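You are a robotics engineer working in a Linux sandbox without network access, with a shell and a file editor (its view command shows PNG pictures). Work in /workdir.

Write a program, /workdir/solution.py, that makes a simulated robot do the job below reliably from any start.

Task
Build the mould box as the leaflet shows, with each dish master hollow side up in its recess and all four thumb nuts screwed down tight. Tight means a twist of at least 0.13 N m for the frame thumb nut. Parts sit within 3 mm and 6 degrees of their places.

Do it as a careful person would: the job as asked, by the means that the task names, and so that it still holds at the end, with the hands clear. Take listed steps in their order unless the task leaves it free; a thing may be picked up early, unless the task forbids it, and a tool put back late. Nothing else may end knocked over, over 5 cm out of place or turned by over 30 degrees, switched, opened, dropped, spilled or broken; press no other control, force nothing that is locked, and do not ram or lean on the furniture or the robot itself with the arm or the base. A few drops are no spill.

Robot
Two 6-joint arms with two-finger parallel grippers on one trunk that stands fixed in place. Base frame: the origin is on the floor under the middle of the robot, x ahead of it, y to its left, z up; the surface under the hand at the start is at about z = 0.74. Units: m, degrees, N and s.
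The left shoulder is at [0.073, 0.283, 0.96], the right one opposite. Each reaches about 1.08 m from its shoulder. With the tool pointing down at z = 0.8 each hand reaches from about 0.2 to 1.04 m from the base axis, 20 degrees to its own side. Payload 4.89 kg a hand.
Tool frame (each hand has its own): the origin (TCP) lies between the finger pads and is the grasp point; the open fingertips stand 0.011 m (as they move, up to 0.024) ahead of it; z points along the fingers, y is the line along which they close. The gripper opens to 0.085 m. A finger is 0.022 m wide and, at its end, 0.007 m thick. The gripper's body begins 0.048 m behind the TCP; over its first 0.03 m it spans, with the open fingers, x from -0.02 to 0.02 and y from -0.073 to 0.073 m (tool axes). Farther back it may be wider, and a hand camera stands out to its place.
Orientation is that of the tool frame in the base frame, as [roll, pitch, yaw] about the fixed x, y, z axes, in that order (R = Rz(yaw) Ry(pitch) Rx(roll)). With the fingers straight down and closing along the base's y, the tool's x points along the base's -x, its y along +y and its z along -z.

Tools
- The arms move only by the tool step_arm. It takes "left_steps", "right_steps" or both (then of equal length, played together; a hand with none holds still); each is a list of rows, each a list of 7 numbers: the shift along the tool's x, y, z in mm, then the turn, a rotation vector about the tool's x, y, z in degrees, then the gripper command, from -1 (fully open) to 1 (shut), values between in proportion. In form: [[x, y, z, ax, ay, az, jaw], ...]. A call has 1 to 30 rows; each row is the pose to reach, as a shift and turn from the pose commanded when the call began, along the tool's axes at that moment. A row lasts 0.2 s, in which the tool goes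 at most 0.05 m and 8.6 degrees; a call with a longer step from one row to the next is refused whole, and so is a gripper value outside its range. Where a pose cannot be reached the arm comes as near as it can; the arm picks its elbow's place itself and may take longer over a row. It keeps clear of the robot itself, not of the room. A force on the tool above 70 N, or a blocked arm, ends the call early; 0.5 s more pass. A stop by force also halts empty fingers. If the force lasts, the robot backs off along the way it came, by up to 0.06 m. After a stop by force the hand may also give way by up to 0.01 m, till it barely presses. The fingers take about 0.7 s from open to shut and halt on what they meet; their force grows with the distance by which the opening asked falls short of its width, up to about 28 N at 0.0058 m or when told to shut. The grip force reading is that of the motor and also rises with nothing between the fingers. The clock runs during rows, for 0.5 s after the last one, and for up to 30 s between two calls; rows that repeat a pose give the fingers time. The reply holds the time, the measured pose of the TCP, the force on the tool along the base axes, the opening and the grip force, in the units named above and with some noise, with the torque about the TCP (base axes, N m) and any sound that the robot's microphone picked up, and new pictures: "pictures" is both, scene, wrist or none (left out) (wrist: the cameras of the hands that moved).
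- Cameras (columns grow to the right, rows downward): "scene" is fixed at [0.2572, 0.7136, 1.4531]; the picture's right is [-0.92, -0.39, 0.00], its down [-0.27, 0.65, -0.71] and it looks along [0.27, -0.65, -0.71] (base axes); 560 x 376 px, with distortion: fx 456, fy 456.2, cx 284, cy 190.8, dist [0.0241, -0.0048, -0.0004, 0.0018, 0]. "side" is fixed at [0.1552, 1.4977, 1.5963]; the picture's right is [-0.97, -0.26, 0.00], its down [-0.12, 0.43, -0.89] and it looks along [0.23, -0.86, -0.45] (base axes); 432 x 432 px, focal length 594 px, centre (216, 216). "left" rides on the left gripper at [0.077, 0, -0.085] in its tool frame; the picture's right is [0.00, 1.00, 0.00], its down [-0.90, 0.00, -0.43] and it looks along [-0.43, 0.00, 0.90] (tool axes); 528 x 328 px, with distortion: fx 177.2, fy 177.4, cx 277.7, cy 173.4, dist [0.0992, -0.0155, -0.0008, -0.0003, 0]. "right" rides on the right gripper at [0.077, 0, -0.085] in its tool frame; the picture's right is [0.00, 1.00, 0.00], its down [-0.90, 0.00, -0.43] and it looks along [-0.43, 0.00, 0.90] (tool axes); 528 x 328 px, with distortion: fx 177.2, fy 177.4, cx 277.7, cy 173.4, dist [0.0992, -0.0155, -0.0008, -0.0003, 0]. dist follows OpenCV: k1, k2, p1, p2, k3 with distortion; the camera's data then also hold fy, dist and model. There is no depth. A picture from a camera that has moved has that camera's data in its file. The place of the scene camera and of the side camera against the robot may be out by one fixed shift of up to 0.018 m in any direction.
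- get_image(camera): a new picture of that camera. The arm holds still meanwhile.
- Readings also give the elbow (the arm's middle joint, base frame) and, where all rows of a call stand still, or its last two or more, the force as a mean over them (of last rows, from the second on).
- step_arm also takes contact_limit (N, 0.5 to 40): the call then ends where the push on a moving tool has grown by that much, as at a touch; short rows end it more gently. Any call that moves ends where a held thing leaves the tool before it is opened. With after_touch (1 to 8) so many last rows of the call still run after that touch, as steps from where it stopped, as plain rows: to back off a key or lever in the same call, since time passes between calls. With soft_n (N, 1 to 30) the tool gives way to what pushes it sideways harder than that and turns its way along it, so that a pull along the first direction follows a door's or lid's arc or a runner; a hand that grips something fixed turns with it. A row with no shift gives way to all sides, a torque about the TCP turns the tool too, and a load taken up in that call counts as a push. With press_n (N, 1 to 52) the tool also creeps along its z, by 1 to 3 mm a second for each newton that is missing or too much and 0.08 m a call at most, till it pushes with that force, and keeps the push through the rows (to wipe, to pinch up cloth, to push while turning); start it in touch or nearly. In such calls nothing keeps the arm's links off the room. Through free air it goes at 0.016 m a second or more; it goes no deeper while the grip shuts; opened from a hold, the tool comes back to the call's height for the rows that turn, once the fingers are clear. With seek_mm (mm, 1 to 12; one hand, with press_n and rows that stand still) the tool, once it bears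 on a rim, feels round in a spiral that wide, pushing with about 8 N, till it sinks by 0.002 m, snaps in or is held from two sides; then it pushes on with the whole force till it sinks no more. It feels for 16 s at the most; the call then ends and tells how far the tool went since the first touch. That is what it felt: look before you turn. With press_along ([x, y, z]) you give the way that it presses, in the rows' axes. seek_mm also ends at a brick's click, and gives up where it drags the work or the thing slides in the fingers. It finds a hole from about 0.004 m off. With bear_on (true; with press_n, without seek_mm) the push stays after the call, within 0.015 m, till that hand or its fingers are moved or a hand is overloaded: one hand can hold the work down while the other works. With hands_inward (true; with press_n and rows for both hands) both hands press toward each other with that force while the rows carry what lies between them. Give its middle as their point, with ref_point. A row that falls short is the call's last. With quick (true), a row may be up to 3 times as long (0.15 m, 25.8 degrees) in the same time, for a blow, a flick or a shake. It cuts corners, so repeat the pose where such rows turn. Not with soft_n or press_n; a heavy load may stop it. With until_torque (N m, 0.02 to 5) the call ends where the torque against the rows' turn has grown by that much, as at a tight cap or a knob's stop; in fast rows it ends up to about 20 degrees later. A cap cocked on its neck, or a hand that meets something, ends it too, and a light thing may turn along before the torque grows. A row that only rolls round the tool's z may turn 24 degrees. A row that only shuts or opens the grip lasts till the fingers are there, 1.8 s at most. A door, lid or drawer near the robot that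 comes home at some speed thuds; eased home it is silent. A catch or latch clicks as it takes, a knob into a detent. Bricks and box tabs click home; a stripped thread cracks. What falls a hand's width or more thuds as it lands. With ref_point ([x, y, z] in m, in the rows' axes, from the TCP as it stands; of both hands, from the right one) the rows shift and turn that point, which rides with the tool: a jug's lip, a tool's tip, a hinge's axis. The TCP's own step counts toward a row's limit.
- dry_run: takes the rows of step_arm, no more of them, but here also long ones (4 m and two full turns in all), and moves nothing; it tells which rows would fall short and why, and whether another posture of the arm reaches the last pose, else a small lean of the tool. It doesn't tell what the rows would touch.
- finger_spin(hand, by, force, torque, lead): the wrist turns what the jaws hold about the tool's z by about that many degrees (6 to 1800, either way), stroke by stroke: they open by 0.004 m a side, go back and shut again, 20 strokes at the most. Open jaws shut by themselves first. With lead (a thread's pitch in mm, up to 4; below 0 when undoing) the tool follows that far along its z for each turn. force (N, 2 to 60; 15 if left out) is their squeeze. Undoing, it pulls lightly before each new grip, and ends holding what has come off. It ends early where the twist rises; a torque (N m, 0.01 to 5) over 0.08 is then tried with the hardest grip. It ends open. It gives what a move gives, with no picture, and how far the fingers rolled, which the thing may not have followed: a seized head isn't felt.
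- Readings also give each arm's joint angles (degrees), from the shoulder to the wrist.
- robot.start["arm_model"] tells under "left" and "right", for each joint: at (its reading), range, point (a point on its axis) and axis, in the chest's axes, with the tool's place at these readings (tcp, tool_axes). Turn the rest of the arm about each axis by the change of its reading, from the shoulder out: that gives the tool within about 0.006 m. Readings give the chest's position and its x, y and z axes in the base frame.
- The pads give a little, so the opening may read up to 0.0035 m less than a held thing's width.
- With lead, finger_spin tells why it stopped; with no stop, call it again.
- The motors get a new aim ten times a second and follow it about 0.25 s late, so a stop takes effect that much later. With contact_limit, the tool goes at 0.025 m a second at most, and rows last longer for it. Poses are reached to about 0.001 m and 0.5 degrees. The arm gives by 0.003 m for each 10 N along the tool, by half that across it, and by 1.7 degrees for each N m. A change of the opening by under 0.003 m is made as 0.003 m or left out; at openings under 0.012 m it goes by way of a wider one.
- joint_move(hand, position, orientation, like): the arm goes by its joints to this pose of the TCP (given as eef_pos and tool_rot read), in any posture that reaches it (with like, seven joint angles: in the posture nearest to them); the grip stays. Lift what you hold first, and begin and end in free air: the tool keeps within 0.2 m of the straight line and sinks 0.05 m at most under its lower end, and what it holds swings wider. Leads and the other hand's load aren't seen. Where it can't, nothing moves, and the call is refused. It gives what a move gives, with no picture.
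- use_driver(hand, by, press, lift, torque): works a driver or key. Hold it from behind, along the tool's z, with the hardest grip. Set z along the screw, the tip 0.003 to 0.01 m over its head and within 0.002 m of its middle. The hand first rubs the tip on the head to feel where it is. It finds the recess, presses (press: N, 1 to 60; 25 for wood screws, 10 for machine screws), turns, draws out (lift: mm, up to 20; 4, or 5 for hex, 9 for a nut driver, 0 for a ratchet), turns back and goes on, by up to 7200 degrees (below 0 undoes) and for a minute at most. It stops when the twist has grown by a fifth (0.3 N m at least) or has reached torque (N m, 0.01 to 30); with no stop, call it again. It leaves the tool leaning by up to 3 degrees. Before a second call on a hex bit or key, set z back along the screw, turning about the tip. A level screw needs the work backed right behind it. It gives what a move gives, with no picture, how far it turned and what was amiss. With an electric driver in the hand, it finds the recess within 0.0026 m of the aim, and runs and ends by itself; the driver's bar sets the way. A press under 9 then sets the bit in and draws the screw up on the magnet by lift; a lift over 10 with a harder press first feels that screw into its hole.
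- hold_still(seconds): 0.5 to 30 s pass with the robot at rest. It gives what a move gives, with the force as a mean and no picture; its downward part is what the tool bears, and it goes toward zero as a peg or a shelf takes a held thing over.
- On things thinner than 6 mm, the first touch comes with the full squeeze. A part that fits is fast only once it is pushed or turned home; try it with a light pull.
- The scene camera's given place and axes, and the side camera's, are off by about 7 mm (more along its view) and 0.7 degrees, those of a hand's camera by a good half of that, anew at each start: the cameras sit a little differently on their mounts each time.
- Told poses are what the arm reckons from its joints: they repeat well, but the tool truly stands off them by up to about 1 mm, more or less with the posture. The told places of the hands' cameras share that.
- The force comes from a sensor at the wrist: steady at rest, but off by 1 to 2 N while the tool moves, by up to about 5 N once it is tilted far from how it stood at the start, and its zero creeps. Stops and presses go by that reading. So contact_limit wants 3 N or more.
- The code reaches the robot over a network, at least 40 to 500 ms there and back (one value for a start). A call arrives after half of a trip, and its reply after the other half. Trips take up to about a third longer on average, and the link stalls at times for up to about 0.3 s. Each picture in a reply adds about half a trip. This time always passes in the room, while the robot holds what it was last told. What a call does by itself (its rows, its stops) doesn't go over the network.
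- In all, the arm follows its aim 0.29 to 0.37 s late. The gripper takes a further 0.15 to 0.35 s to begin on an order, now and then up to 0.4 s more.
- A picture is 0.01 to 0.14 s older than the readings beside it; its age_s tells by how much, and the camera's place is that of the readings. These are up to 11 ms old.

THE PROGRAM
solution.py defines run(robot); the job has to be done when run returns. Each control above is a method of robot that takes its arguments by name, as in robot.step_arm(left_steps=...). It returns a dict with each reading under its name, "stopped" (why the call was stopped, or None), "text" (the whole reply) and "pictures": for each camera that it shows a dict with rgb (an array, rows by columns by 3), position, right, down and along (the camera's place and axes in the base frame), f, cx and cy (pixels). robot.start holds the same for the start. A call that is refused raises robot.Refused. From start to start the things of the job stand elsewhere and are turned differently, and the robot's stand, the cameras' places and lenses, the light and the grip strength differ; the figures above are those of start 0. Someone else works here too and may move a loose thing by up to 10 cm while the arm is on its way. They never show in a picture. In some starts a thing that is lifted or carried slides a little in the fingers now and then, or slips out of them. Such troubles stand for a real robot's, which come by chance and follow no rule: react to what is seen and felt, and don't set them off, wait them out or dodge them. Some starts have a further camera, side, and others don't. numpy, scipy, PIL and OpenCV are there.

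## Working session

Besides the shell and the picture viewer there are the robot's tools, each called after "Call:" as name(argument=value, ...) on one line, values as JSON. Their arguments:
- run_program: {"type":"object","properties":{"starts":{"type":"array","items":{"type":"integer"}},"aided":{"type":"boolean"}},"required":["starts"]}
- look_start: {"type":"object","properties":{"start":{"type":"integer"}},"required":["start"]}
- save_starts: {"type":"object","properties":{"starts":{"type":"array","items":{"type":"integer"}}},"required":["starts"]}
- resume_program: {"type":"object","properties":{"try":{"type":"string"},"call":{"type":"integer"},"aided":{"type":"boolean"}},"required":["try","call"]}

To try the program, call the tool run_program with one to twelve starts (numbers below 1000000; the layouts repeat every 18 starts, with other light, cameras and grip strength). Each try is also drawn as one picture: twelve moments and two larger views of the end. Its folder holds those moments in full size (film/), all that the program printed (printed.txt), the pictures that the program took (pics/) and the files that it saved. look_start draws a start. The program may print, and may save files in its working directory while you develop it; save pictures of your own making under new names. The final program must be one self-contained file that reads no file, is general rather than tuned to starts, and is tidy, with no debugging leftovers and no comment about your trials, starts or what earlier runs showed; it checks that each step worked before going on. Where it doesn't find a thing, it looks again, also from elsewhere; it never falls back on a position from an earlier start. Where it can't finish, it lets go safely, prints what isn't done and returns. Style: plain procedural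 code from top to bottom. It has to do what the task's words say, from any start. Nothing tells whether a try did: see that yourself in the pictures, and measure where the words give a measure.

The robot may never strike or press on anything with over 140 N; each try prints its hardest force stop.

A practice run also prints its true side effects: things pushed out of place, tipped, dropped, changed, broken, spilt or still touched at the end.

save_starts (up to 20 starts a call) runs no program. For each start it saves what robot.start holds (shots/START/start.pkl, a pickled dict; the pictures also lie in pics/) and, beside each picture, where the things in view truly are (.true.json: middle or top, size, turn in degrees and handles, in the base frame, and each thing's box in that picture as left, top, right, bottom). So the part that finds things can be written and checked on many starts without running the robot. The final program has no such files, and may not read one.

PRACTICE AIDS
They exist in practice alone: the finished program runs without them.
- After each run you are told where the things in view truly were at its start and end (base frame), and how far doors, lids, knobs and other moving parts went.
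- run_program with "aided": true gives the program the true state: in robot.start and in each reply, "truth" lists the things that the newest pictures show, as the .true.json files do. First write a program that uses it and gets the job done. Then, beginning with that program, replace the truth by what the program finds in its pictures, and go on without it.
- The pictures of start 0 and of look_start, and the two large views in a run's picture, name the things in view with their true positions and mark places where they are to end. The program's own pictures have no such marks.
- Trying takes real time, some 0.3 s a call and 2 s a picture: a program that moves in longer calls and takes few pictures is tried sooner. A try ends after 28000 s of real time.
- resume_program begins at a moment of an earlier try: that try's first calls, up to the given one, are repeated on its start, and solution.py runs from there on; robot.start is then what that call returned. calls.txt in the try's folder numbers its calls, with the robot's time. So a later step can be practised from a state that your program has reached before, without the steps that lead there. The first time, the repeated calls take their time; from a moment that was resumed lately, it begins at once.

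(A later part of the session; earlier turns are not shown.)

View /workdir/tmp/a.png

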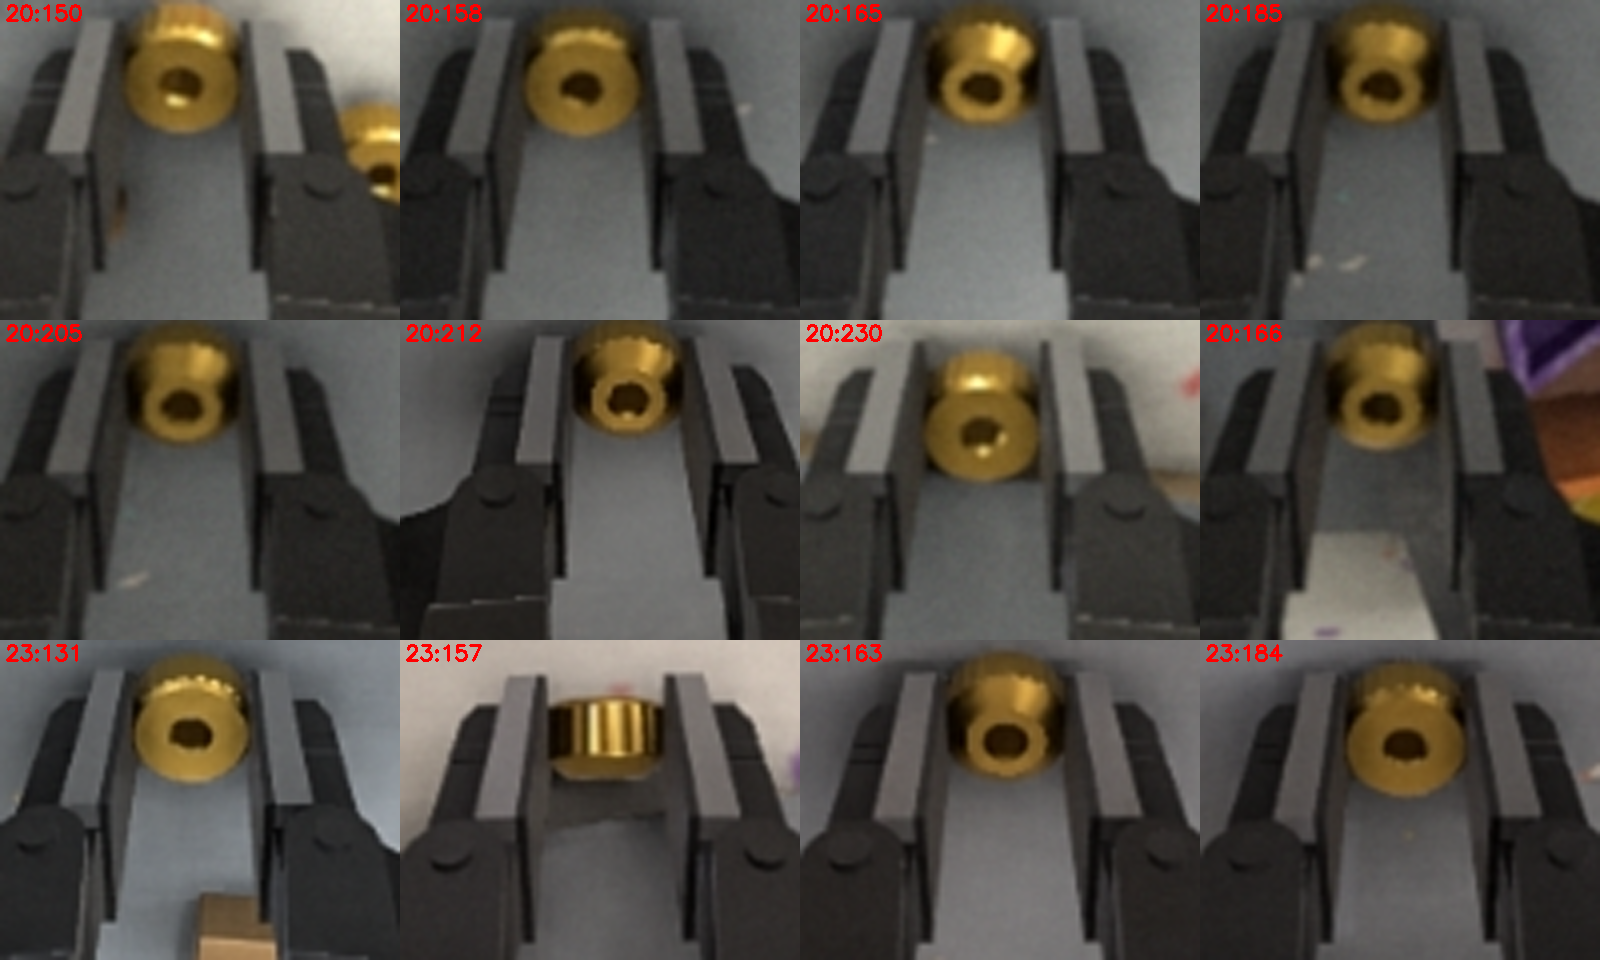

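```bash
cd /workdir; cp -r src tmp/src_0120; sed -n 46,150p src/70_plan.py; cat src/55_colour.py
```

```text
def strain(hand, poses):
    """How awkward tool poses are for an arm; infinite where it is no use trying."""
    wrist = poses[..., :3, 3] - 220 * poses[..., :3, 2]
    radius = np.hypot(wrist[..., 0] - 60, wrist[..., 1] - 420 * SIDE[hand])
    lean = np.degrees(np.arccos(np.clip(-poses[..., 2, 2], -1, 1)))
    turn = abs(np.degrees(np.arctan2(-poses[..., 1, 0] - poses[..., 0, 1], poses[..., 1, 1] - poses[..., 0, 0])))
    cost = lean + np.maximum(radius - 760, 0) / 4 + np.maximum(320 - radius, 0) / 4 + turn / 15 + np.maximum(turn - 100, 0) / 2
    across = -SIDE[hand] * wrist[..., 1]
    cost += np.clip(260 - wrist[..., 0], 0, 30) * abs(poses[..., 0, 1]) + np.maximum(across - 240, 0) / 3
    return np.where((lean < 62) & (turn < 140) & (radius < 900) & (radius > 258) & (across < 350), cost, np.inf)


def room_for(pose, opening, but=None):
    """The gripper's least distance from the table, the leaflet and the things about it."""
    corners = carry(pose, np.vstack(gripper_pieces(opening)))
    room = min(corners[:, 2].min() - TABLE, clearance(corners, [leaflet()]) + 20)
    for thing in neighbours(pose[:3, 3], 130, but):
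        points = carry(inverse(pose) @ thing.pose, thing.shape.edges[:, :3])
        room = min(room, clearance(corners, moved_solids(thing.pose, thing.shape.solids)),
                   clearance(points[points[:, 2] < 40], gripper_solids(round(opening))))
    return room


def crowding(room):
    return np.inf if room < 0.8 else 25 * max(0, 1 / room - 1 / 7)


def approach_of(thing, grasp):
    """The opening with which to come down on a part, and how tight it is there."""
    pose = thing.pose @ grasp.pose
    shut = room_for(pose, grasp.width, thing)
    return min((crowding(min(shut, room_for(pose, grasp.width + spare, thing))) + 2 * (16 - spare), grasp.width + spare) for spare in (16, 11, 7))


def plan_move(thing, goals, grasps, hands):
    """The best way to take a part to one of the goals, each a pose and a cost; None if there is no way."""
    poses, queue = np.array([grasp.pose for grasp in grasps]), []
    targets = [(goal, turn, cost) for goal, cost in goals for turn in same_looking(thing.kind)]
    for hand in hands:
        first = strain(hand, thing.pose @ poses) + [grasp.cost for grasp in grasps] + 3 * (hand in world.parked)
        for mishap in world.mishaps:
            first += 25 * (abs(thing.pose @ poses - mishap)[:, :3] * (30, 30, 30, 1) < 5).all((1, 2))
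        for number, (goal, turn, cost) in enumerate(targets):
            costs = first + 1.5 * strain(hand, goal @ turn @ poses) + cost
            queue += [(costs[which], False, hand, which, number) for which in np.flatnonzero(np.isfinite(costs))]
    heapq.heapify(queue)
    approaches, releases, refused = {}, {}, {hand: [] for hand in hands}
    while queue:
        cost, checked, hand, which, number = heapq.heappop(queue)
        if len(refused[hand]) > 40:
            continue
        grasp, goal = grasps[which], targets[number][0] @ targets[number][1]
        pick, place = thing.pose @ grasp.pose, goal @ grasp.pose
        key = place.round(1).tobytes()
        if not checked:
            if which not in approaches:
                approaches[which] = approach_of(thing, grasp)
            if key not in releases and np.isfinite(approaches[which][0]):
                releases[key] = crowding(min(room_for(place, grasp.width + spare, thing) for spare in (0, 8)))
            if np.isfinite(approaches[which][0]) and np.isfinite(releases[key]):
                heapq.heappush(queue, (cost + approaches[which][0] + releases[key], True, hand, which, number))
        elif not any(np.linalg.norm(difference(pose, bad)) < 12 for bad in refused[hand] for pose in (pick, place)):
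            use(hand)
            way_in = overhead(world.aim[hand], backed(pick, 70)) + [pick]
            if not in_reach(hand, way_in):
                refused[hand].append(pick)
            elif not in_reach(hand, way_in + overhead(pick, place, [carry(inverse(grasp.pose), thing.shape.corners)])):
                refused[hand].append(place)
            else:
                return SimpleNamespace(hand=hand, grasp=grasp, opening=approaches[which][1], goal=goal, target=targets[number], cost=cost)
    return None


def free_spots(half_length, size):
    """The three best spots on the mat, within both arms' reach, for a thing that long along x and that thick: (cost, pose)."""
    core, spots = [(x, 0, z) for x in np.linspace(-half_length, half_length, 9) for z in (7, 16)], []
    for x, y, yaw in product(range(-130, 131, 20), range(-180, 361, 20), (0, 90) if half_length else (0,)):
        spot = world.mat.pose @ flat(x, y, 0, yaw)
        near = [other for other in neighbours(spot[:3, 3], 90 + half_length) if other.kind != "mat"]
        room = clearance(carry(spot, core), [planes for other in near for planes in moved_solids(other.pose, other.shape.solids)]) - size
        cost = max(strain(hand, pointing_down(spot[:3, 3])) for hand in HANDS) + 2 * max(0, 50 - room)
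        if room > 15 and np.isfinite(cost) and abs(x) + half_length * (yaw == 0) < 165:
            spots.append((cost + abs(y) / 40, spot))
    return sorted(spots, key=lambda pair: pair[0])[:9:4]


def resting_places(kind, pose):
    """Where a part may stand upright, or on its side if it has to be turned over: (pose, cost).
    A squat part may also be let go leaning, as it rights itself."""
    shape, goals = SHAPES[kind], []
    size = np.linalg.norm(shape.corners[:, :2], axis=1).max()
    if kind in PANELS:
        return [(raised(spot, -shape.corners[:, 2].min()), cost) for cost, spot in free_spots(size, 3)]
    spots = free_spots(0, size)
    for tilt in [90] if shape.hollow and tilt_of(pose) > 110 else [0] if kind in ("post", "frame") else [0, 40]:
        lies = make_pose(axes=spin((0, tilt, 0)))
        yaws = np.arange(0, 360 if tilt else max(360 / shape.sides, 30), 30)
        goals += [(spot @ flat(0, 0, -carry(lies, shape.corners)[:, 2].min(), yaw) @ lies, cost + tilt) for cost, spot in spots for yaw in yaws]
    return goals


# ---------------------------------------------------------------- finding the coloured parts

COLOURS = {"red": (-14, 11, 0.30), "orange": (15, 31, 0.45), "brass": (31, 66, 0.36), "yellow": (35, 66, 0.36),
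           "green": (95, 150, 0.22), "teal": (158, 198, 0.24), "blue": (206, 240, 0.33), "purple": (250, 295, 0.19)}
COMPASS = polygon(16, 1)
OVER = make_pose(axes=spin((180, 0, 0)))


def balanced(rgb):
    """Hue, saturation and brightness, with the camera's colour cast taken out."""
    smooth = cv2.GaussianBlur(rgb, (0, 0), 0.7)
    gain = np.ones(3, np.float32)
    for limit in (0.25, 0.12):
        hsv = cv2.cvtColor(smooth * gain, cv2.COLOR_RGB2HSV)
        grey = smooth[(hsv[..., 1] < limit) & (hsv[..., 2] > 70) & (hsv[..., 2] < 245)].sum(0) + 1
        gain = np.float32(grey.mean() / grey)
    return cv2.cvtColor(smooth * gain, cv2.COLOR_RGB2HSV)


def colour_mask(view, colour):
    if colour not in view.masks:
        low, high, pure = COLOURS[colour]
        hue, saturation, brightness = np.moveaxis(view.hsv, 2, 0)
        wood = (abs(hue - 33) < 5) & (saturation < 0.46)
        mask = np.uint8(((hue - low) % 360 < high - low) & (saturation > pure) & (saturation * brightness > 11) & ~wood)
        view.masks[colour] = np.uint8(ndimage.binary_fill_holes(cv2.morphologyEx(mask, cv2.MORPH_CLOSE, np.ones((3, 3)))))
    return view.masks[colour]


def outline_field(view, colour):
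    """For each pixel its distance outside the colour's patches, and whether the view is free there."""
    mask = colour_mask(view, colour)
    outside, inside = (cv2.distanceTransform(side, cv2.DIST_L2, 5) for side in (1 - mask, mask))
    distance = cv2.GaussianBlur(np.where(mask, 1 - inside, outside).clip(-99, 99), (0, 0), 0.8)
    return distance, np.float32(gripper_mask(view) == 0)


def fit_outlines(views, shape, places, axes, level, scales=(12, 8, 8, 6, 4, 4, 3, 2, 2, 1.5, 1.5)):
    """Moves many trial poses at once till the shape's outline lies on that of its colour. Gives each one's cost and pose."""
    fields = [outline_field(view, shape.colour) for view in views]
    for scale in scales:
        corners = places[:, None] + shape.corners @ axes.transpose(0, 2, 1)
        normal, pull, cost = np.diag([0.1, 0.1, 1e6, 1e6, 1e6, 0.01] if level else [0.1] * 3 + [0.01] * 3), 0, 0
        for view, (distance, free) in zip(views, fields):
            rim = np.take_along_axis(corners, (project(view, corners) @ COMPASS.T).argmax(1)[..., None], 1)
            sides = np.roll(rim, 1, 1) - rim
            rim, length = np.hstack([rim + 0.2 * sides, rim + 0.8 * sides]), np.tile(np.linalg.norm(sides, axis=2), 2)
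            pixels, part = project(view, rim), length / length.sum(1, keepdims=True) / len(views)
            miss, seen = sample(distance, pixels), sample(free, pixels) * in_picture(view, pixels)
            gain = np.stack([sample(distance, project(view, rim + 0.5 * axis)) - miss for axis in np.eye(3)], -1) / 0.5
            rows = np.concatenate([gain, np.radians(np.cross(rim - places[:, None], gain))], -1)
            loose = np.where(miss > 0, 2.5, 1) * scale
            weighted = (rows * (50 * part * seen / (1 + (miss / loose) ** 2))[..., None]).transpose(0, 2, 1)
            normal, pull = normal + weighted @ rows, pull - weighted @ miss[..., None]
            cost = cost + (part * (seen * loose ** 2 * np.log1p((miss / loose) ** 2) + 1 - seen)).sum(1)
        change = np.linalg.solve(normal, pull)[..., 0].clip(-12, 12)
        places, axes = places + change[:, :3], spin(change[:, 3:]) @ axes
    return cost, [make_pose(*pair) for pair in zip(places, axes)]


def trial_poses(shape, seed, level):
    """Places and axes about the seed: upright on the table, the mat or whatever is higher, or else leaning or on the side."""
    yaws, shifts = np.arange(0, 360 / shape.sides, 20.0), np.r_[[[0, 0, 0]], at_height(polygon(6, 9), 0)]
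    if level:
        half = -shape.corners[:, 2].min()
        heights = (seed[2], seed[2] + 8) if seed[2] > MAT + half + 5 else (TABLE + half, MAT + half)
        places = [np.r_[seed[:2], z] + shift for z in heights for shift in shifts]
        return np.repeat(places, len(yaws), 0), np.array([spin((0, 0, yaw)) for _ in places for yaw in yaws])
    leans = [(20, way) for way in range(0, 360, 90)] + [(lean, way) for lean in (55, 90) for way in range(0, 360, 30)]
    axes = np.array([spin((0, 0, way)) @ spin((0, lean, 0)) @ spin((0, 0, yaw - way * (lean < 45))) for lean, way in leans for yaw in yaws])
    return seed + np.resize(0.7 * shifts, (len(axes), 3)), axes


def gap_between(shape, pose, other):
    """How far apart two poses of a shape are, where its symmetry counts for nothing."""
    return cKDTree(carry(pose, shape.corners)).query(carry(other, shape.corners))[0].max()


def hollow_side_up(views, shape, pose):
    """The pose, or the same turned over: a dish as its inner rim shows, anything else with its z upward."""
    both = sorted((pose, pose @ OVER), key=tilt_of)
    rims = [[match_edges(view, shape, way, 2) for view in views] for way in both]
    merits = [(support(matches) - 0.4) * sum(len(match.index) for match in matches) for matches in rims]
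    return both[int(shape.hollow and merits[1] > merits[0])]


def settled(views, shape, pose, others=()):
    """Fits the pose anew as one that rests on the table or the mat, and level if it nearly is."""
    slack = np.array([3, 3, 3, 8, 8, 8.0])
    upright = pose[:3, abs(pose[2, :3]).argmax()]
    tilt = np.cross(upright * np.sign(upright[2]), UP)
    if np.linalg.norm(tilt) * np.ptp(carry(pose, shape.corners)[:, :2], axis=0).max() < 0.72 * (MAT - TABLE):
        pose, slack[3:5] = nudged(pose, np.r_[0, 0, 0, np.degrees(tilt)]), 0.2
    for level in (TABLE, MAT):
        gap = level - carry(pose, shape.corners)[:, 2].min()
        if abs(gap) < 3.5:
            pose, slack[2] = raised(pose, gap), 0.3
    return fit(views, shape, pose, slack, (2, 1.5), others)


def best_outlines(views, shape, seed, level, count):
    """So many different poses whose outlines match best."""
    costs, poses = fit_outlines(views, shape, *trial_poses(shape, seed, level), level)
    best = []
    for number in np.argsort(costs):
        if len(best) < count and costs[number] < 2.5 * costs.min() + 0.5 and all(gap_between(shape, poses[number], old) > 3 for old in best):
            best.append(poses[number])
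    return best


def find_coloured(views, shape, seed, others=()):
    """The pose of a coloured part near the seed, and a mark for how well its edges and its outline match."""
    level = [fit(views, shape, pose, (3, 3, 0.3, 0.2, 0.2, 10), (3, 2), others)[0] for pose in best_outlines(views, shape, seed, True, 3)]
    tipped = [nudged(level[0], np.r_[0, 0, MAT + 9 - level[0][2, 3], lean, 0]) for lean in polygon(8, 16)] if shape.hollow else []
    free = [fit(views, shape, pose, (3, 3, 3, 10, 10, 10), (4, 3, 2), others)[0] for pose in tipped + best_outlines(views, shape, seed, False, 5)]
    poses, backing = map(np.array, zip(*(settled(views, shape, hollow_side_up(views, shape, pose), others) for pose in level + free)))
    costs = fit_outlines(views, shape, poses[:, :3, 3], poses[:, :3, :3], False, [1.5])[0]
    afloat = np.array([abs(carry(pose, shape.corners)[:, 2].min() - np.array([TABLE, MAT])).min() > 2 for pose in poses])
    marks = backing - 0.05 * costs - 0.1 * afloat + 0.04 * (abs(poses[:, 2, 2]) > 0.999)
    return poses[marks.argmax()], marks.max()
```

```bash
cd /workdir; cat src/60_things.py; sed -n 60,125p src/20_shapes.py; grep -E "refit nut" runs/028_start23/notes.txt | cut -c1-150
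```

```text
# ---------------------------------------------------------------- keeping track of the things on the table

SMALL_PARTS = ("round dish", "hexagonal dish", "square dish", "triangular dish", "post", "nut")
PANELS = ("orange divider", "teal divider", "wall")


def add_thing(kind, pose):
    """A thing that has been built in has a seat: its pose on the base."""
    world.things.append(SimpleNamespace(kind=kind, shape=SHAPES[kind], pose=pose, seat=None))
    return world.things[-1]


def forget(thing):
    world.things = [other for other in world.things if other is not thing]


def lose(thing):
    forget(thing)
    world.lost_at = thing.pose[:3, 3]


def things_of(kind):
    return [thing for thing in world.things if thing.kind == kind]


def loose_parts(kind):
    return [thing for thing in things_of(kind) if thing.seat is None]


def missing(kind):
    wanted = 4 if kind in ("post", "wall", "nut") else 1
    return len(things_of(kind)) + sum(plan.kind == kind for plan in world.holding.values()) < wanted


def same_looking(kind):
    """The turns that leave a part as it was."""
    turns = [flat(yaw=yaw) for yaw in np.arange(0, 360, max(360 / SHAPES[kind].sides, 30))]
    return turns + [turn @ OVER for turn in turns if kind in ("post", "nut", "wall", "frame")]


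def neighbours(place, radius, but=None):
    return [thing for thing in world.things if thing is not but
            and np.linalg.norm(thing.pose[:2, 3] - place[:2]) < radius + np.linalg.norm(thing.shape.corners[:, :2], axis=1).max()]


def screens_at(place, but=None, radius=70):
    """The solids that may hide something at this place."""
    return [planes for thing in neighbours(place, radius, but) if thing.kind != "mat"
            for planes in moved_solids(thing.pose, thing.shape.solids, -0.5)]


def leaflet(beyond=0):
    """The solid that holds the leaflet on its stand behind the mat, or the part of it beyond some depth."""
    side = [(x + back, z) for x, z in ((215, -9), (275, 250)) for back in (beyond, 300)]
    return solid(carry(world.mat.pose, [(x, y, z) for x, z in side for y in (-330, 480)]))


def shows(view, place, others):
    pixel = project(view, place[None])
    return (in_picture(view, pixel, 12)[0] and not sample(gripper_mask(view), pixel[None])[0, 0]
            and not hidden(place[None], camera_of(view)[:3, 3], others)[0])


def clear_views(views, place, others=()):
    """The views that show a place, the nearest first."""
    shown = [view for view in views if shows(view, place, others)]
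    return sorted(shown, key=lambda view: np.linalg.norm(camera_of(view)[:3, 3] - place))


def colour_share(view, thing):
    """How much of the thing's place in the picture has its colour; None where too little of it can be seen."""
    points = carry(thing.pose, 0.8 * thing.shape.edges[::3, :3])
    pixels = project(view, points)
    seen = in_picture(view, pixels) & (sample(gripper_mask(view), pixels[None])[0] == 0)
    seen &= ~hidden(points, camera_of(view)[:3, 3], screens_at(thing.pose[:3, 3], thing))
    return sample(colour_mask(view, thing.shape.colour), pixels[None, seen]).mean() if seen.mean() > 0.5 else None


def landing(view, pixel, height):
    """The lowest place on a line of sight at which a part whose middle is that high can lie on the known things."""
    eye, low = camera_of(view)[:3, 3], at_level(view, pixel, MAT + height)[0]
    places = low + np.outer(np.arange(0, 90, 2), (eye - low) / (eye - low)[2])
    solids = screens_at(low)
    return places[np.argmin(hidden(places, eye, solids) | hidden(places, places - height * UP, solids))]


def stray_patches(view, kind):
    """The places of the patches that have this kind's colour and about its size, and that no known thing accounts for."""
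    shape, eye = SHAPES[kind], camera_of(view)[:3, 3]
    known = [carry(thing.pose, thing.shape.corners) for thing in world.things if thing.shape.colour or thing.kind == "block"]
    free = (covered_by(view, known, 3) | gripper_mask(view)) == 0
    count, _, boxes, middles = cv2.connectedComponentsWithStats(colour_mask(view, shape.colour) & free)
    size, patches = np.ptp(shape.corners, axis=0), []
    for area, middle in zip(boxes[1:, 4], middles[1:]):
        if area > 20:
            place = landing(view, middle, size[2] / 2 - 3)
            on_mat, distance = carry(inverse(world.mat.pose), place), np.linalg.norm(place - eye)
            share = area * (distance / view.lens[0, 0]) ** 2 * (unit(place - eye) @ camera_of(view)[:3, 2]) ** 3 / size[:2].prod()
            if 0.3 < share < (2 if kind == "nut" else 6) and -225 < on_mat[0] < 230 and abs(on_mat[1]) < 560 and distance < 450:
                patches.append((distance, place))
    return patches


def stands_free(shape, pose, others):
    return clearance(carry(pose, 0.6 * shape.corners), others) > 0


def notice(views, but=None):
    """Drops the small parts that the views no longer show, and adds those that they newly show."""
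    for thing in world.things:
        if thing.kind in SMALL_PARTS and thing.seat is None and thing is not but:
            near = [view for view in views[-1:] if np.linalg.norm(camera_of(view)[:3, 3] - thing.pose[:3, 3]) < 330]
            if any(share is not None and share < 0.25 for share in (colour_share(view, thing) for view in near)):
                forget(thing)
    for kind in SMALL_PARTS:
        tried = []
        while missing(kind) and len(tried) < 12:
            patches = sorted((patch for view in views for patch in stray_patches(view, kind)), key=lambda patch: patch[0])
            seeds = [place for _, place in patches if all(np.linalg.norm(place - old) > 5 for old in tried)]
            if not seeds:
                break
            tried.append(seeds[0])
            others = screens_at(seeds[0])
            shown = clear_views(views, seeds[0], others)[:4]
            if len(shown) > 1:
                pose, mark = find_coloured(shown, SHAPES[kind], seeds[0], others)
                if mark > 0.35 and stands_free(SHAPES[kind], pose, others):
                    add_thing(kind, pose)


def find_panels(views):
    """The dividers and walls that stand in the slots of the rack."""
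    for slot in SLOTS:
        marks = []
        for kind in PANELS:
            shape = SHAPES[kind]
            pose = world.rack.pose @ flat(slot, 0, -SLOT_DEPTH - shape.corners[:, 2].min(), 90)
            shown, others = clear_views(views, pose[:3, 3] + 20 * UP)[:4], screens_at(pose[:3, 3])
            guesses = [pose @ flat(0, shift) for shift in (-4, 0, 4)]
            pose, backing = best_fit(shown, shape, guesses, (2, 2, 0.3, 0.5, 0.5, 0.5), (3, 2, 1.5), others)
            thing = SimpleNamespace(shape=shape, pose=pose)
            share = np.mean([colour_share(view, thing) or 0 for view in shown]) if shape.colour else 0.3
            marks.append((share, backing, kind, pose))
        _, backing, kind, pose = max(marks, key=lambda mark: mark[0])
        if backing > 0.3:
            add_thing(kind, pose)
    return make_shape(prism_edges(outline, -thickness, 0, 4.0), [prism_solid(outline, -thickness, 0)], prism_corners(outline, -thickness, 0), 2)


def rack_shape():
    rack, ends = board_shape(147, 93.5, 15), np.r_[-147, np.add.outer(SLOTS, (-4, 4)).ravel(), 147]
    rack.solids = [prism_solid(oblong((b - a) / 2, 93.5, (a + b) / 2), -15, 0) for a, b in ends.reshape(-1, 2)]
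    rack.edges = np.vstack([rack.edges] + [pit_edges(oblong(4, 84, x), 0, SLOT_DEPTH, 4.0) for x in SLOTS])
    return rack


def base_shape():
    """The origin is in the middle of the plate's top."""
    recesses = [polygon(48, 24.3, -40, 40), polygon(6, 23.3, 40, 40), polygon(4, 21.3, -40, -40), polygon(3, 15.3, 46.5, -42)]
    slots = [oblong(11, 4, x, 0) for x in (-50, 50)] + [oblong(4, 11, 0, y) for y in (-35, 35)]
    pockets = [oblong(14, 14, STUD * x, STUD * y) for x, y in CORNERS]
    edges = np.vstack([prism_edges(oblong(108, 108), -14, 0, 2.0)] + [pit_edges(pit, 0, depth, 2.0) for pits, depth in ((recesses, 5), (slots, 6), (pockets, 4)) for pit in pits])
    rods = [prism_edges(polygon(24, 2.9, STUD * x, STUD * y), 0, STUD_TOP, 2.0) for x, y in CORNERS]
    studs = [prism_solid(polygon(6, 2.6, STUD * x, STUD * y), 0, STUD_TOP) for x, y in CORNERS]
    return make_shape(np.vstack([edges] + [rod[rod[:, 12] > 0] for rod in rods]), [prism_solid(oblong(108, 108), -22, -6.5)] + studs, prism_corners(oblong(108, 108), -22, 0), 1)


CORNERS = ((1, 1), (-1, 1), (-1, -1), (1, -1))
STUD, STUD_TOP = 85.0, 64.0
SLOTS, SLOT_DEPTH = np.arange(-130, 131, 52), 14.0
SHAPES = {
    "mat": board_shape(170, 400, 9),
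    "rack": rack_shape(),
    "block": board_shape(12, 12, 12),
    "base": base_shape(),
    "round dish": dish_shape(48, 23, "red"),
    "hexagonal dish": dish_shape(6, 22, "yellow"),
    "square dish": dish_shape(4, 20, "green"),
    "triangular dish": dish_shape(3, 14, "purple"),
    "orange divider": divider_shape(50, True, "orange"),
    "teal divider": divider_shape(35, False, "teal"),
    "post": post_shape(),
    "wall": panel_shape(oblong(76.5, 25), [oblong(76.5, 25)]),
    "frame": frame_shape(),
    "nut": nut_shape(),
}


def fingertip(opening):
    """How far the fingertips stand ahead of the grasp point; they swing forward as they close."""
    return np.sqrt(57.5 ** 2 - (opening / 2 - 5.5) ** 2) - 33.2


def gripper_pieces(opening):
    """The corners of the gripper's convex pieces in its tool frame; the last three are its body, wrist and camera."""
    inner, tip = opening / 2, fingertip(opening)
    pad = [(11, inner + y, tip - z) for y in (0, 7.5) for z in (0, 38)]
    back = [(9.5, inner + y, tip - z) for y in (7, 13.5) for z in (5.5, 40)]
    links = [(14.5, inner + y, tip - z) for y, z in ((1, 37), (13, 37), (31, 44), (34, 52))]
    links += [(20, 70, -66), (20, 70, -88), (20, 7, -88)]
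    pieces = [np.array([(x * a, y * side, z) for x, y, z in piece for a in (1, -1)])
              for piece in (pad, back, links) for side in (1, -1)]
    blocks = ((oblong(18, 22), -90, -48), (polygon(8, 38), -200, -70), (polygon(8, 55), -330, -170), (oblong(32, 28, 68), -120, -72))
    return pieces + [prism_corners(*block) for block in blocks]


@cache
def gripper_solids(opening):
    return [solid(corners) for corners in gripper_pieces(opening)]
 1009 #576   refit nut view 130 [481.5 242.2 755.1] tilt 0 moved [ 0.2 -0.5  0.2] 0.83
 1232 #639   refit nut view 138 [599.2 147.2 755. ] tilt 0 moved [-0.1  0.6 -0.2] 0.78
 1454 #702   refit nut view 146 [659.5 206.6 755.1] tilt 0 moved [ 1.  -0.1  0.1] 0.84
 1679 #766   refit nut view 154 [384.2 194.2 751.6] tilt 74 moved [-0.5  0.8  0.8] 0.62
 1688 #770   refit nut view 155 [384.9 192.9 750.8] tilt 90 moved [ 0.7 -1.2 -0.8] 0.55
 1695 #775   refit nut view 156 [382.9 193.8 751.1] tilt 87 moved [-2.   0.8  0.3] 0.70
 1731 #792   refit nut view 160 [425.6 -91.2 755. ] tilt 0 moved [-15.8   3.1  -4.7] 0.83
 1740 #798   refit nut view 162 [425.4 -91.6 754.9] tilt 0 moved [-0.2 -0.4 -0.1] 0.80
 1914 #891   refit nut view 183 [ 478.6 -150.6  755. ] tilt 0 moved [-0.6 -0.2  0. ] 0.83
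```

```bash
cd /workdir; n=$(grep -n "pull 0.30" runs/028_start19/notes.txt | cut -d: -f1); sed -n "$((n-22)),$((n+75))p" runs/028_start19/notes.txt | grep -v ABOUT | cut -c1-190; cat dev/log.py | head -90
```

```text
  948 #583 plan nut left cost 10 open 38 width 22.1 grip 28 heading -6 lean 0 -> heading -1 [635.9 -65.1 833.5]
  952 #585   hold 132 [-0.1 -0.3 -0. ]
  952 #585     base [ 1.2 -0.6  0.1 -0.   0.  -0.7] 0.76
  955 #587   hold 133 [-0.  -0.3 -0. ]
  955 #587     base [ 1.  -0.5  0.1 -0.   0.  -0.5] 0.74
  959 #589   touch 7.17 [-0.2  0.7  1.2] w 22.1
  965 #592   pull 2.20 6.87 [-2.   2.2 -1.5] w 22.1
  971 #596 STEP nut
  976 #598     base [ 1.6  0.2  0.1  0.   0.  -0.4] 0.78
 1132 #625   spun 1877.00 [-1.2  0.1 -0.7] [ 0.8 -0.1  1. ] w 32.5
 1143 #632     base [ 1.7  0.1  0.6  0.1  0.1 -0.3] 0.74
 1143 #632   seated 0.66 0.67 [ 0.3 -0.2  0.9  0.1 -0.3 -0. ] [ 0.  -0.4  0.6] w 85.1
 1143 #632   placed [-0.5 -0.1  0.   0.   0.   0.1] 0.66 [ 0.  -0.4  0.6] w 85.1
 1143 #632 STEP nut
 1157 #639   refit nut view 138 [ 560.2 -178.3  755.1] tilt 0 moved [-0.3  1.6 -0. ] 0.81
 1165 #645   gripped 139 [-1.2  0.  -0. ] seeming [-0.2  0.2 -1.7] 0.82
 1167 #646 plan nut right cost 8 open 38 width 21.6 grip 29 heading -4 lean 0 -> heading -1 [ 632.7 -234.7  833.5]
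 1170 #648   hold 140 [-0.1  0.   0. ]
 1170 #648     base [-0.6  1.9  0.3  0.   0.   0.5] 0.68
 1173 #650   hold 141 [-0. -0. -0.]
 1173 #650     base [-0.8  1.5  0.3  0.   0.   0.4] 0.68
 1177 #652   touch 7.30 [1.6 0.5 0.8] w 21.6
 1182 #655   pull 0.30 8.80 [ 0.4 -2.6 -0.2] w 21.6
 1185 #657    stop: stopped in row 3 (right hand): the held thing left the tool; the commanded pose is now the measured one
 1185 #657 TROUBLE the nut has slipped out of the fingers 
 1195 #665 STEP nut
 1209 #671   refit nut view 147 [727.  144.2 755. ] tilt 0 moved [ 1.2  0.3 -0.2] 0.83
 1218 #677   gripped 148 [-0.7  0.  -0. ] seeming [-0.2  0.2 -1. ] 0.80
 1220 #678 plan nut right cost 40 open 38 width 21.6 grip 29 heading -13 lean 0 -> heading -1 [ 802.7 -239.   833.3]
 1228 #681   hold 149 [-0.3  0.  -0. ]
 1228 #681     base [-2.3 -0.4  0.3  0.  -0.  -0.6] 0.65
 1230 #683   hold 150 [-0.2  0.  -0. ]
 1230 #683     base [-2.3 -0.5  0.3  0.  -0.  -0.6] 0.67
 1234 #685   touch 7.31 [0.7 0.  0.5] w 21.6
 1239 #688   pull 3.00 7.01 [ 2.  -3.  -2.8] w 21.3
 1246 #692 STEP nut
 1251 #694     base [-3.2  0.2  0.3 -0.   0.  -0.3] 0.73
 1418 #723   spun 1950.00 [-0.3 -0.1 -0.1] [0.5 0.4 0.1] w 33.6
 1429 #730     base [-2.3 -1.   1.4  0.2 -0.  -0.7] 0.75
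 1429 #730   seated 0.66 0.77 [-0.4  0.   1.9 -0.1 -0.4  0. ] [0.5 0.2 0.6] w 85.1
 1429 #730   placed [-0.6 -0.3  1.9  0.4 -0.1  0. ] 0.77 [0.5 0.2 0.6] w 85.1
 1429 #730 STEP nut
 1447 #736   refit nut view 155 [728.4  37.2 755.1] tilt 0 moved [ 1.1  0.5 -0.1] 0.80
 1464 #742   gripped 156 [-0.5  0.  -0. ] seeming [-0.5  0.5 -1.3] 0.79
 1466 #743 plan nut right cost 46 open 38 width 21.6 grip 29 heading -4 lean 0 -> heading -2 [806.3 -70.1 833.3]
 1469 #745   hold 157 [0.1 0.1 0. ]
 1469 #745     base [ 1.  -0.8  0.3 -0.  -0.  -0.2] 0.67
 1472 #747   hold 158 [-0.  0.  0.]
 1472 #747     base [ 1.  -0.2  0.3  0.  -0.  -0.2] 0.66
 1475 #749   touch 7.80 [0.7 0.6 0.6] w 21.6
 1481 #752   pull 5.70 7.60 [-1.2 -0.3 -5.4] w 21.6
 1486 #756 STEP nut
 1492 #758     base [ 0.8  0.4  0.4  0.   0.  -0.4] 0.66
 1650 #785   spun 1877.00 [ 0.4 -0.4 -0.8] [0.9 0.2 0.4] w 33.6
 1661 #792     base [ 0.9 -0.2  1.8 -0.  -0.1 -0.4] 0.75
 1661 #792   seated 0.76 0.80 [-0.2 -0.3  0.9 -0.2 -0.6 -0. ] [ 0.5 -0.3  0.7] w 85.1
 1661 #792   placed [-0.1  0.4  0.   0.   0.   0.1] 0.76 [ 0.5 -0.3  0.7] w 85.1
 1661 #792 STEP nut
 1671 #798   refit nut view 163 [ 628.8 -231.3  841.7] tilt 0 moved [-0.7  1.  -2.1] 0.69
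 1676 #802   refit nut view 164 [ 628.5 -231.9  842.9] tilt 0 moved [-0.3 -0.6  1.2] 0.71
 1684 #808   gripped 165 [0.1 0.1 0. ] seeming [-1.   1.3 -0.4] 0.81
 1686 #809    stop: stopped in row 3 (right hand): the held thing left the tool; the commanded pose is now the measured one
 1686 #809 TROUBLE the nut has slipped out of the fingers 
 1697 #817 SEARCH
 1716 #825 STEP nut
 1727 #831   refit nut view 175 [ 628.8 -232.1  842. ] tilt 0 moved [ 1.5 -0.8  0.3] 0.65
 1734 #837   gripped 176 [0.2 0.1 0. ] seeming [-0.7  0.9 -1.4] 0.83
 1736 #838    stop: stopped in row 3 (right hand): the held thing left the tool; the commanded pose is now the measured one
 1736 #838 TROUBLE the nut has slipped out of the fingers 
 1748 #846 SEARCH
 1768 #854 STEP nut
 1776 #860   refit nut view 186 [ 628.2 -232.2  841.9] tilt 0 moved [ 0.9 -1.   0.7] 0.67
 1783 #866   gripped 187 [-0.1  0.   0. ] seeming [-0.7  0.9 -0.8] 0.83
 1785 #867    stop: stopped in row 3 (right hand): the held thing left the tool; the commanded pose is now the measured one
 1785 #867 TROUBLE the nut has slipped out of the fingers 
 1797 #875 Traceback (most recent call last):
  File "solution.py", line 1812, in run
    try: _run(robot)
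         ~~~~^^^^^^^
  File "solution.py", line 1750, in run
    build(*step)
    ~~~~~^^^^^^^
  File "solution.py", line 1716, in build
    if not (loose_parts(kind) or search(kind)):
                                 ~~~~~~^^^^^^
  File "solution.py", line 1817, in search
    if world.searches > 2: raise RuntimeError("too many searches")
                           ^^^^^^^^^^^^^^^^^^^^^^^^^^^^^^^^^^^^^^^
RuntimeError: too many searches



import pickle, time, traceback
np.set_printoptions(precision=1, suppress=True, linewidth=200)
LOG, OUT = [], open("notes.txt", "w")
CALLS = [0]
def say(*a): print("%5.0f #%d" % (world.now["t"], CALLS[0]), *[("%.2f" % x if isinstance(x, float) else x) for x in a], file=OUT, flush=True)
_look = look
def look(hand):
    v = _look(hand); CALLS[0] += 0; v.truth = world.now.get("truth"); v.t = world.now["t"]; v.mount = world.mount[hand]
    LOG.append(SimpleNamespace(**{**vars(v), "rgb": np.uint8(v.rgb), "hsv": None, "masks": {}})); return v
_command = command
def command(control, **a):
    r = _command(control, **a); CALLS[0] += 1
    if "fingers rolled" in r: world.rolled = getattr(world, "rolled", 0) + r["fingers rolled"]
    if r.get("stopped") and "as much as was asked" not in r["stopped"] and "twist" not in r["stopped"]: say("   stop:", str(r["stopped"])[:200])
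    for k in r:
        if "sound" in k or "heard" in k or "reach" in k: say("   ", k, str(r[k])[:150])
    return r
_in_reach = in_reach
def in_reach(*a):
    CALLS[0] += 1; return _in_reach(*a)
STATES = {}
_fetch = fetch_and_fit
def snapshot():
    STATES[CALLS[0]] = (dict(world.mount), [(t.kind, t.pose, t.seat) for t in world.things], set(world.parked), dict(world.aim), dict(world.opening))
def fetch_and_fit(kind, *a):
    snapshot(); say("STEP", kind); return _fetch(kind, *a)
def note(what, plan, *a):
    if what == "trouble": return say("TROUBLE", plan, "" if isinstance(plan, Trouble) else traceback.format_exc())
    if what == "survey": return say("survey", plan)
    if what == "fallen": return
    if what == "about":
        LOG[-4].about = (plan, [(t.kind, t.pose, t.seat) for t in world.things]); return say("  ABOUT", len(LOG) - 4, plan)
    if what == "found": return say("  FOUND", plan, None if a[0] is None else (a[0][:3, 3], "tilt %.0f" % tilt_of(a[0])), a[1])
    if what == "refit": return say("  refit", plan.kind, "view", len(LOG) - 1, a[0][:3, 3], "tilt %.0f" % tilt_of(a[0]), "moved", (a[0] - plan.pose)[:3, 3], a[1])
    if what == "base":
        LOG[-1].base = plan; return say("    base", difference(plan, world.base.pose), a[0])
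    h = plan.hand
    if what in ("plan", "relay"):
        say(what, plan.kind, h, "cost %.0f" % plan.cost, "open", plan.opening, "width %.1f grip %.0f" % (opening_of(h), world.now[h + "_gripper_force"]), "heading %.0f lean %.0f" % (heading_of(tool(h)), lean_of(tool(h))), "-> heading %.0f" % heading_of(plan.goal @ plan.grasp.pose), plan.goal[:3, 3])
    elif what == "gripped":
        LOG[-1].gripped, LOG[-1].held, LOG[-1].kind, LOG[-1].seeming = a[0], plan.held, plan.kind, plan.seeming
        say("  gripped", len(LOG) - 1, difference(plan.held, a[0])[:3], "seeming", difference(plan.seeming, plan.held)[[0, 2, 4]], a[1])
    elif what == "hold":
        LOG[-1].gripped, LOG[-1].held, LOG[-1].kind, LOG[-1].seeming = plan.gripped, plan.held, plan.kind, plan.seeming
        say("  hold", len(LOG) - 1, difference(plan.held, plan.gripped)[:3])
    else:
        say(" ", what, *a, force_on(h), "w %.1f" % opening_of(h))
def dump(name="log.pkl"):
    pickle.dump((LOG, world.mount, [(t.kind, t.pose, t.seat) for t in world.things]), open(name, "wb")); pickle.dump(STATES, open("states.pkl", "wb"))
_run = run
_search = search
def run(robot):
    try: _run(robot)
    except Exception: say(traceback.format_exc()); raise
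    finally: dump()
def search(kind):
    world.searches = getattr(world, "searches", 0) + 1
    if world.searches > 2: raise RuntimeError("too many searches")
    say("SEARCH"); return _search(kind)
```

```bash
cd /workdir; cat src/40_vision.py | sed -n 1,150p
```

```text
# ---------------------------------------------------------------- pictures

def make_view(hand, picture):
    lens = np.array([[picture["f"], 0, picture["cx"]], [0, picture.get("fy", picture["f"]), picture["cy"]], [0, 0, 1]])
    rgb = np.float32(picture["rgb"])
    return SimpleNamespace(hand=hand, tool=tool(hand), opening=opening_of(hand), rgb=rgb, hsv=balanced(rgb), masks={},
                           lens=lens, bend=np.array(picture.get("dist", np.zeros(5)), float))


def look(hand):
    return make_view(hand, command("get_image", camera=hand)["pictures"][hand])


def told_mount(hand, picture):
    left, _, right = np.linalg.svd(np.column_stack([picture["right"], picture["down"], picture["along"]]))
    return inverse(tool(hand)) @ make_pose(1000 * np.array(picture["position"]), left @ right)


def camera_of(view):
    return view.tool @ world.mount[view.hand]


def project(view, points):
    local = carry(inverse(camera_of(view)), points)
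    slope = local[..., :2] / np.maximum(local[..., 2:], 1.0)
    slope /= np.maximum(np.linalg.norm(slope, axis=-1, keepdims=True) / 2.2, 1)
    x, y, square = slope[..., 0], slope[..., 1], (slope ** 2).sum(-1)
    k1, k2, p1, p2, k3 = view.bend
    gain = 1 + square * (k1 + square * (k2 + square * k3))
    u = x * gain + 2 * p1 * x * y + p2 * (square + 2 * x * x)
    v = y * gain + 2 * p2 * x * y + p1 * (square + 2 * y * y)
    return np.stack([view.lens[0, 0] * u + view.lens[0, 2], view.lens[1, 1] * v + view.lens[1, 2]], -1)


def at_level(view, pixels, z):
    """Where the lines of sight through the pixels meet a level plane."""
    slope = cv2.undistortPointsIter(np.reshape(pixels, (-1, 1, 2)).astype(float), view.lens, view.bend, None, None, (3, 20, 1e-6))
    camera = camera_of(view)
    sight = np.c_[slope[:, 0], np.ones(len(slope))] @ camera[:3, :3].T
    return camera[:3, 3] + sight * ((z - camera[2, 3]) / np.minimum(sight[:, 2:], -1e-3))


def in_picture(view, pixels, border=4):
    return ((pixels > border) & (pixels < np.array(view.rgb.shape[1::-1]) - 1 - border)).all(-1)


def sample(image, pixels, how=cv2.INTER_LINEAR):
    pixels = np.float32(pixels)
    return cv2.remap(image, pixels[..., 0], pixels[..., 1], how, borderMode=cv2.BORDER_REPLICATE)


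# ---------------------------------------------------------------- fitting a shape to the edges in pictures

MOUNT_SLACK = (6, 6, 6, 0.5, 0.5, 0.5)
EDGE_TRUST = 0.7


def visible_edges(view, shape, pose, others):
    """The shape's edge points in view: their numbers, pixels, directions across, and whether they stand alone."""
    edges, eye = moved_edges(pose, shape.edges), camera_of(view)[:3, 3]
    sight = eye - edges[:, :3]
    front, other_front = ((sight * edges[:, k:k + 3]).sum(1) > 0 for k in (6, 9))
    pixels = project(view, edges[:, :3])
    index = np.flatnonzero(np.where(edges[:, 12] > 0, front ^ other_front, front | other_front) & in_picture(view, pixels))
    screens = moved_solids(pose, shape.solids, -0.2) + moved_solids(view.tool, gripper_solids(round(view.opening))[:8], world.doubt[view.hand])
    index = index[~hidden(edges[index, :3], eye, screens + list(others))]
    pixels = pixels[index]
    across = unit(project(view, edges[index, :3] + 0.1 * edges[index, 3:6]) - pixels)[:, ::-1] * (1, -1)
    alone = np.ones(len(index), bool)
    pairs = cKDTree(pixels).query_pairs(3.0, output_type="ndarray")
    for one, other in (pairs.T, pairs.T[::-1]):
        alone[one[abs(((pixels[other] - pixels[one]) * across[one]).sum(1)) > 0.9]] = False
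    return index, pixels, across, alone


def match_edges(view, shape, pose, reach, others=()):
    """For each edge point in view, the nearest clear edge of the picture within reach (pixels)."""
    index, pixels, across, alone = visible_edges(view, shape, pose, others)
    offset, strength = np.zeros(len(index)), np.zeros(len(index))
    if len(index):
        steps = np.arange(-reach - 1.5, reach + 1.6, 0.5)
        line = pixels[:, None] + across[:, None] * steps[:, None]
        profile = sum(sample(view.rgb, line + side * across[:, None, ::-1] * (1, -1), cv2.INTER_CUBIC) for side in (-1, 0, 1)) / 3
        slope = 2 * np.linalg.norm(ndimage.gaussian_filter1d(profile, 1.1, axis=1, order=1), axis=2)
        before, middle, after = slope[:, :-2], slope[:, 1:-1], slope[:, 2:]
        merit = np.sqrt(middle) * np.exp(-(steps[1:-1] / reach) ** 2) * (middle > before) * (middle >= after) * (abs(steps[1:-1]) <= reach)
        pick = np.arange(len(index)), merit.argmax(1)
        bend = np.minimum(before[pick] - 2 * middle[pick] + after[pick], -1e-6)
        offset = steps[1:-1][pick[1]] + (0.25 * (before[pick] - after[pick]) / bend).clip(-0.25, 0.25)
        strength = ((middle[pick] - 2.5) / 8).clip(0, 1) * (merit[pick] > 0)
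    return SimpleNamespace(view=view, index=index, points=shape.edges[index, :3], pixels=pixels + across * offset[:, None],
                           across=across, offset=offset, strength=strength, weight=strength * np.where(alone, 1, 0.08))


def solve_pose(matches, pose, guess, slack, scale, mount_guess=None):
    """Brings the matched points onto their edges. Slack tells how far the pose may lie from the guess, axis by axis.
    With a guess for the camera's mount, that is corrected as well."""
    size = 6 if mount_guess is None else 12
    for _ in range(3):
        firm = 1 / np.r_[slack, MOUNT_SLACK][:size] ** 2
        hand = matches[0].view.hand
        lead = difference(guess, pose) if size == 6 else np.r_[difference(guess, pose), difference(mount_guess, world.mount[hand])]
        normal, pull = np.diag(firm), firm * lead
        for match in matches:
            points = carry(pose, match.points)
            pixels = project(match.view, points)
            miss = ((match.pixels - pixels) * match.across).sum(1)
            gain = np.stack([((project(match.view, points + 0.1 * axis) - pixels) * match.across).sum(1) for axis in np.eye(3)], 1) / 0.1
            rows = np.c_[gain, np.radians(np.cross(points - pose[:3, 3], gain))]
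            if size == 12:
                axes, eye = match.view.tool[:3, :3], camera_of(match.view)[:3, 3]
                rows = np.c_[rows, -gain @ axes, -np.radians(np.cross(points - eye, gain)) @ axes]
            weight = match.weight / (1 + (miss / scale) ** 2) * EDGE_TRUST
            normal, pull = normal + rows.T @ (rows * weight[:, None]), pull + rows.T @ (miss * weight)
        change = np.linalg.solve(normal, pull)
        pose = nudged(pose, change[:6])
        if size == 12:
            world.mount[hand] = nudged(world.mount[hand], change[6:])
    return pose


def hits(match):
    return match.strength.clip(0, 0.5) * 2 * np.exp(-match.offset ** 2 / 1.5)


def support(matches):
    """The share of the edge points in view that lie on an edge of the picture."""
    return sum(hits(match).sum() for match in matches) / (sum(len(match.index) for match in matches) + 10)


def agreement(view, shape, pose, others=()):
    """Like support, but the edges across the picture count as much as those along it."""
    match = match_edges(view, shape, pose, 2, others)
    return np.mean([(hits(match) * share).sum() / (share.sum() + 1) for share in (match.across ** 2).T])


def fit(views, shape, guess, slack, reaches=(5, 3, 2, 1.5), others=()):
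    """The pose of a shape near the guess that fits the views best, and its support."""
    pose = guess
    for reach in reaches:
        pose = solve_pose([match_edges(view, shape, pose, reach, others) for view in views], pose, guess, slack, reach / 3)
    return pose, support([match_edges(view, shape, pose, 2, others) for view in views])


def best_fit(views, shape, guesses, slack, reaches=(5, 3, 2, 1.5), others=()):
    return max((fit(views, shape, guess, slack, reaches, others) for guess in guesses), key=lambda pair: pair[1])
```

```bash
cd /workdir; sed -n 60,151p src/10_geometry.py
```

```text
def wrap(angle, period=360):
    return (angle + period / 2) % period - period / 2


# ---------------------------------------------------------------- shapes
# An edge row holds a point, the edge's direction, the normals of its two faces, and 1 where it is only an outline.

def polygon(sides, inradius, x=0, y=0):
    angle = 2 * np.pi * (np.arange(sides) + 0.5) / sides
    return np.c_[np.cos(angle), np.sin(angle)] * inradius / np.cos(np.pi / sides) + (x, y)


def oblong(half_x, half_y, x=0, y=0):
    return np.array([[1, 1], [-1, 1], [-1, -1], [1, -1]]) * (half_x, half_y) + (x, y)


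def at_height(outline, z):
    return np.c_[outline, np.full(len(outline), float(z))]


def edge(start, end, normal, other_normal, pitch, outline_only=0):
    count = max(1, int(round(np.linalg.norm(end - start) / pitch)))
    points = start + (end - start) * ((np.arange(count) + 0.5) / count)[:, None]
    return np.c_[points, np.tile(np.r_[unit(end - start), normal, other_normal, outline_only], (count, 1))]


def side_normals(outline):
    along = unit(np.roll(outline, -1, 0) - outline)
    return np.c_[along[:, 1], -along[:, 0], np.zeros(len(outline))]


def ring(outline, z, normals, other_normals, pitch):
    corners = at_height(outline, z)
    normals, other_normals = np.broadcast_to(normals, corners.shape), np.broadcast_to(other_normals, corners.shape)
    return np.vstack([edge(a, b, n, m, pitch) for a, b, n, m in zip(corners, np.roll(corners, -1, 0), normals, other_normals)])


def prism_edges(outline, low, high, pitch):
    out, smooth = side_normals(outline), int(len(outline) >= 24)
    uprights = [edge(a, b, n, m, pitch, smooth)
                for a, b, n, m in zip(at_height(outline, low), at_height(outline, high), out, np.roll(out, 1, 0))]
    return np.vstack([ring(outline, high, UP, out, pitch), ring(outline, low, -UP, out, pitch)] + uprights)


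def pit_edges(outline, top, depth, pitch):
    inward = -side_normals(outline)
    return np.vstack([ring(outline, top, UP, UP, pitch), ring(outline, top - depth, inward, inward, pitch)])


def moved_edges(pose, edges):
    turned = [edges[:, k:k + 3] @ pose[:3, :3].T for k in (3, 6, 9)]
    return np.column_stack([carry(pose, edges[:, :3])] + turned + [edges[:, 12]])


def solid(corners):
    """A convex body, as its bounding planes."""
    planes = ConvexHull(corners).equations
    return planes[np.unique(planes.round(4), axis=0, return_index=True)[1]]


def prism_corners(outline, low, high):
    return np.vstack([at_height(outline, low), at_height(outline, high)])


def prism_solid(outline, low, high):
    return solid(prism_corners(outline, low, high))


def moved_solids(pose, solids, grow=0.0):
    back = inverse(pose)
    return [planes @ back - (0, 0, 0, grow) for planes in solids]


def hidden(points, eye, solids):
    """Which of the points lie behind one of the solids, as seen from the eye."""
    covered, sight = np.zeros(len(points), bool), eye - points
    for planes in solids:
        gap, rate = points @ planes[:, :3].T + planes[:, 3], sight @ planes[:, :3].T
        meet = -gap / np.where(abs(rate) < 1e-9, 1e-9, rate)
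        enter = np.where(rate < -1e-9, meet, 0).max(1).clip(0)
        leave = np.where(rate >= -1e-9, meet, 1).min(1).clip(None, 1)
        covered |= enter < leave
    return covered


def clearance(points, solids):
    """How far the nearest of the points stays outside the solids; below zero it is inside."""
    if not len(points) or not solids:
        return 99.0
    return min((points @ planes[:, :3].T + planes[:, 3]).max(1).min() for planes in solids)
```

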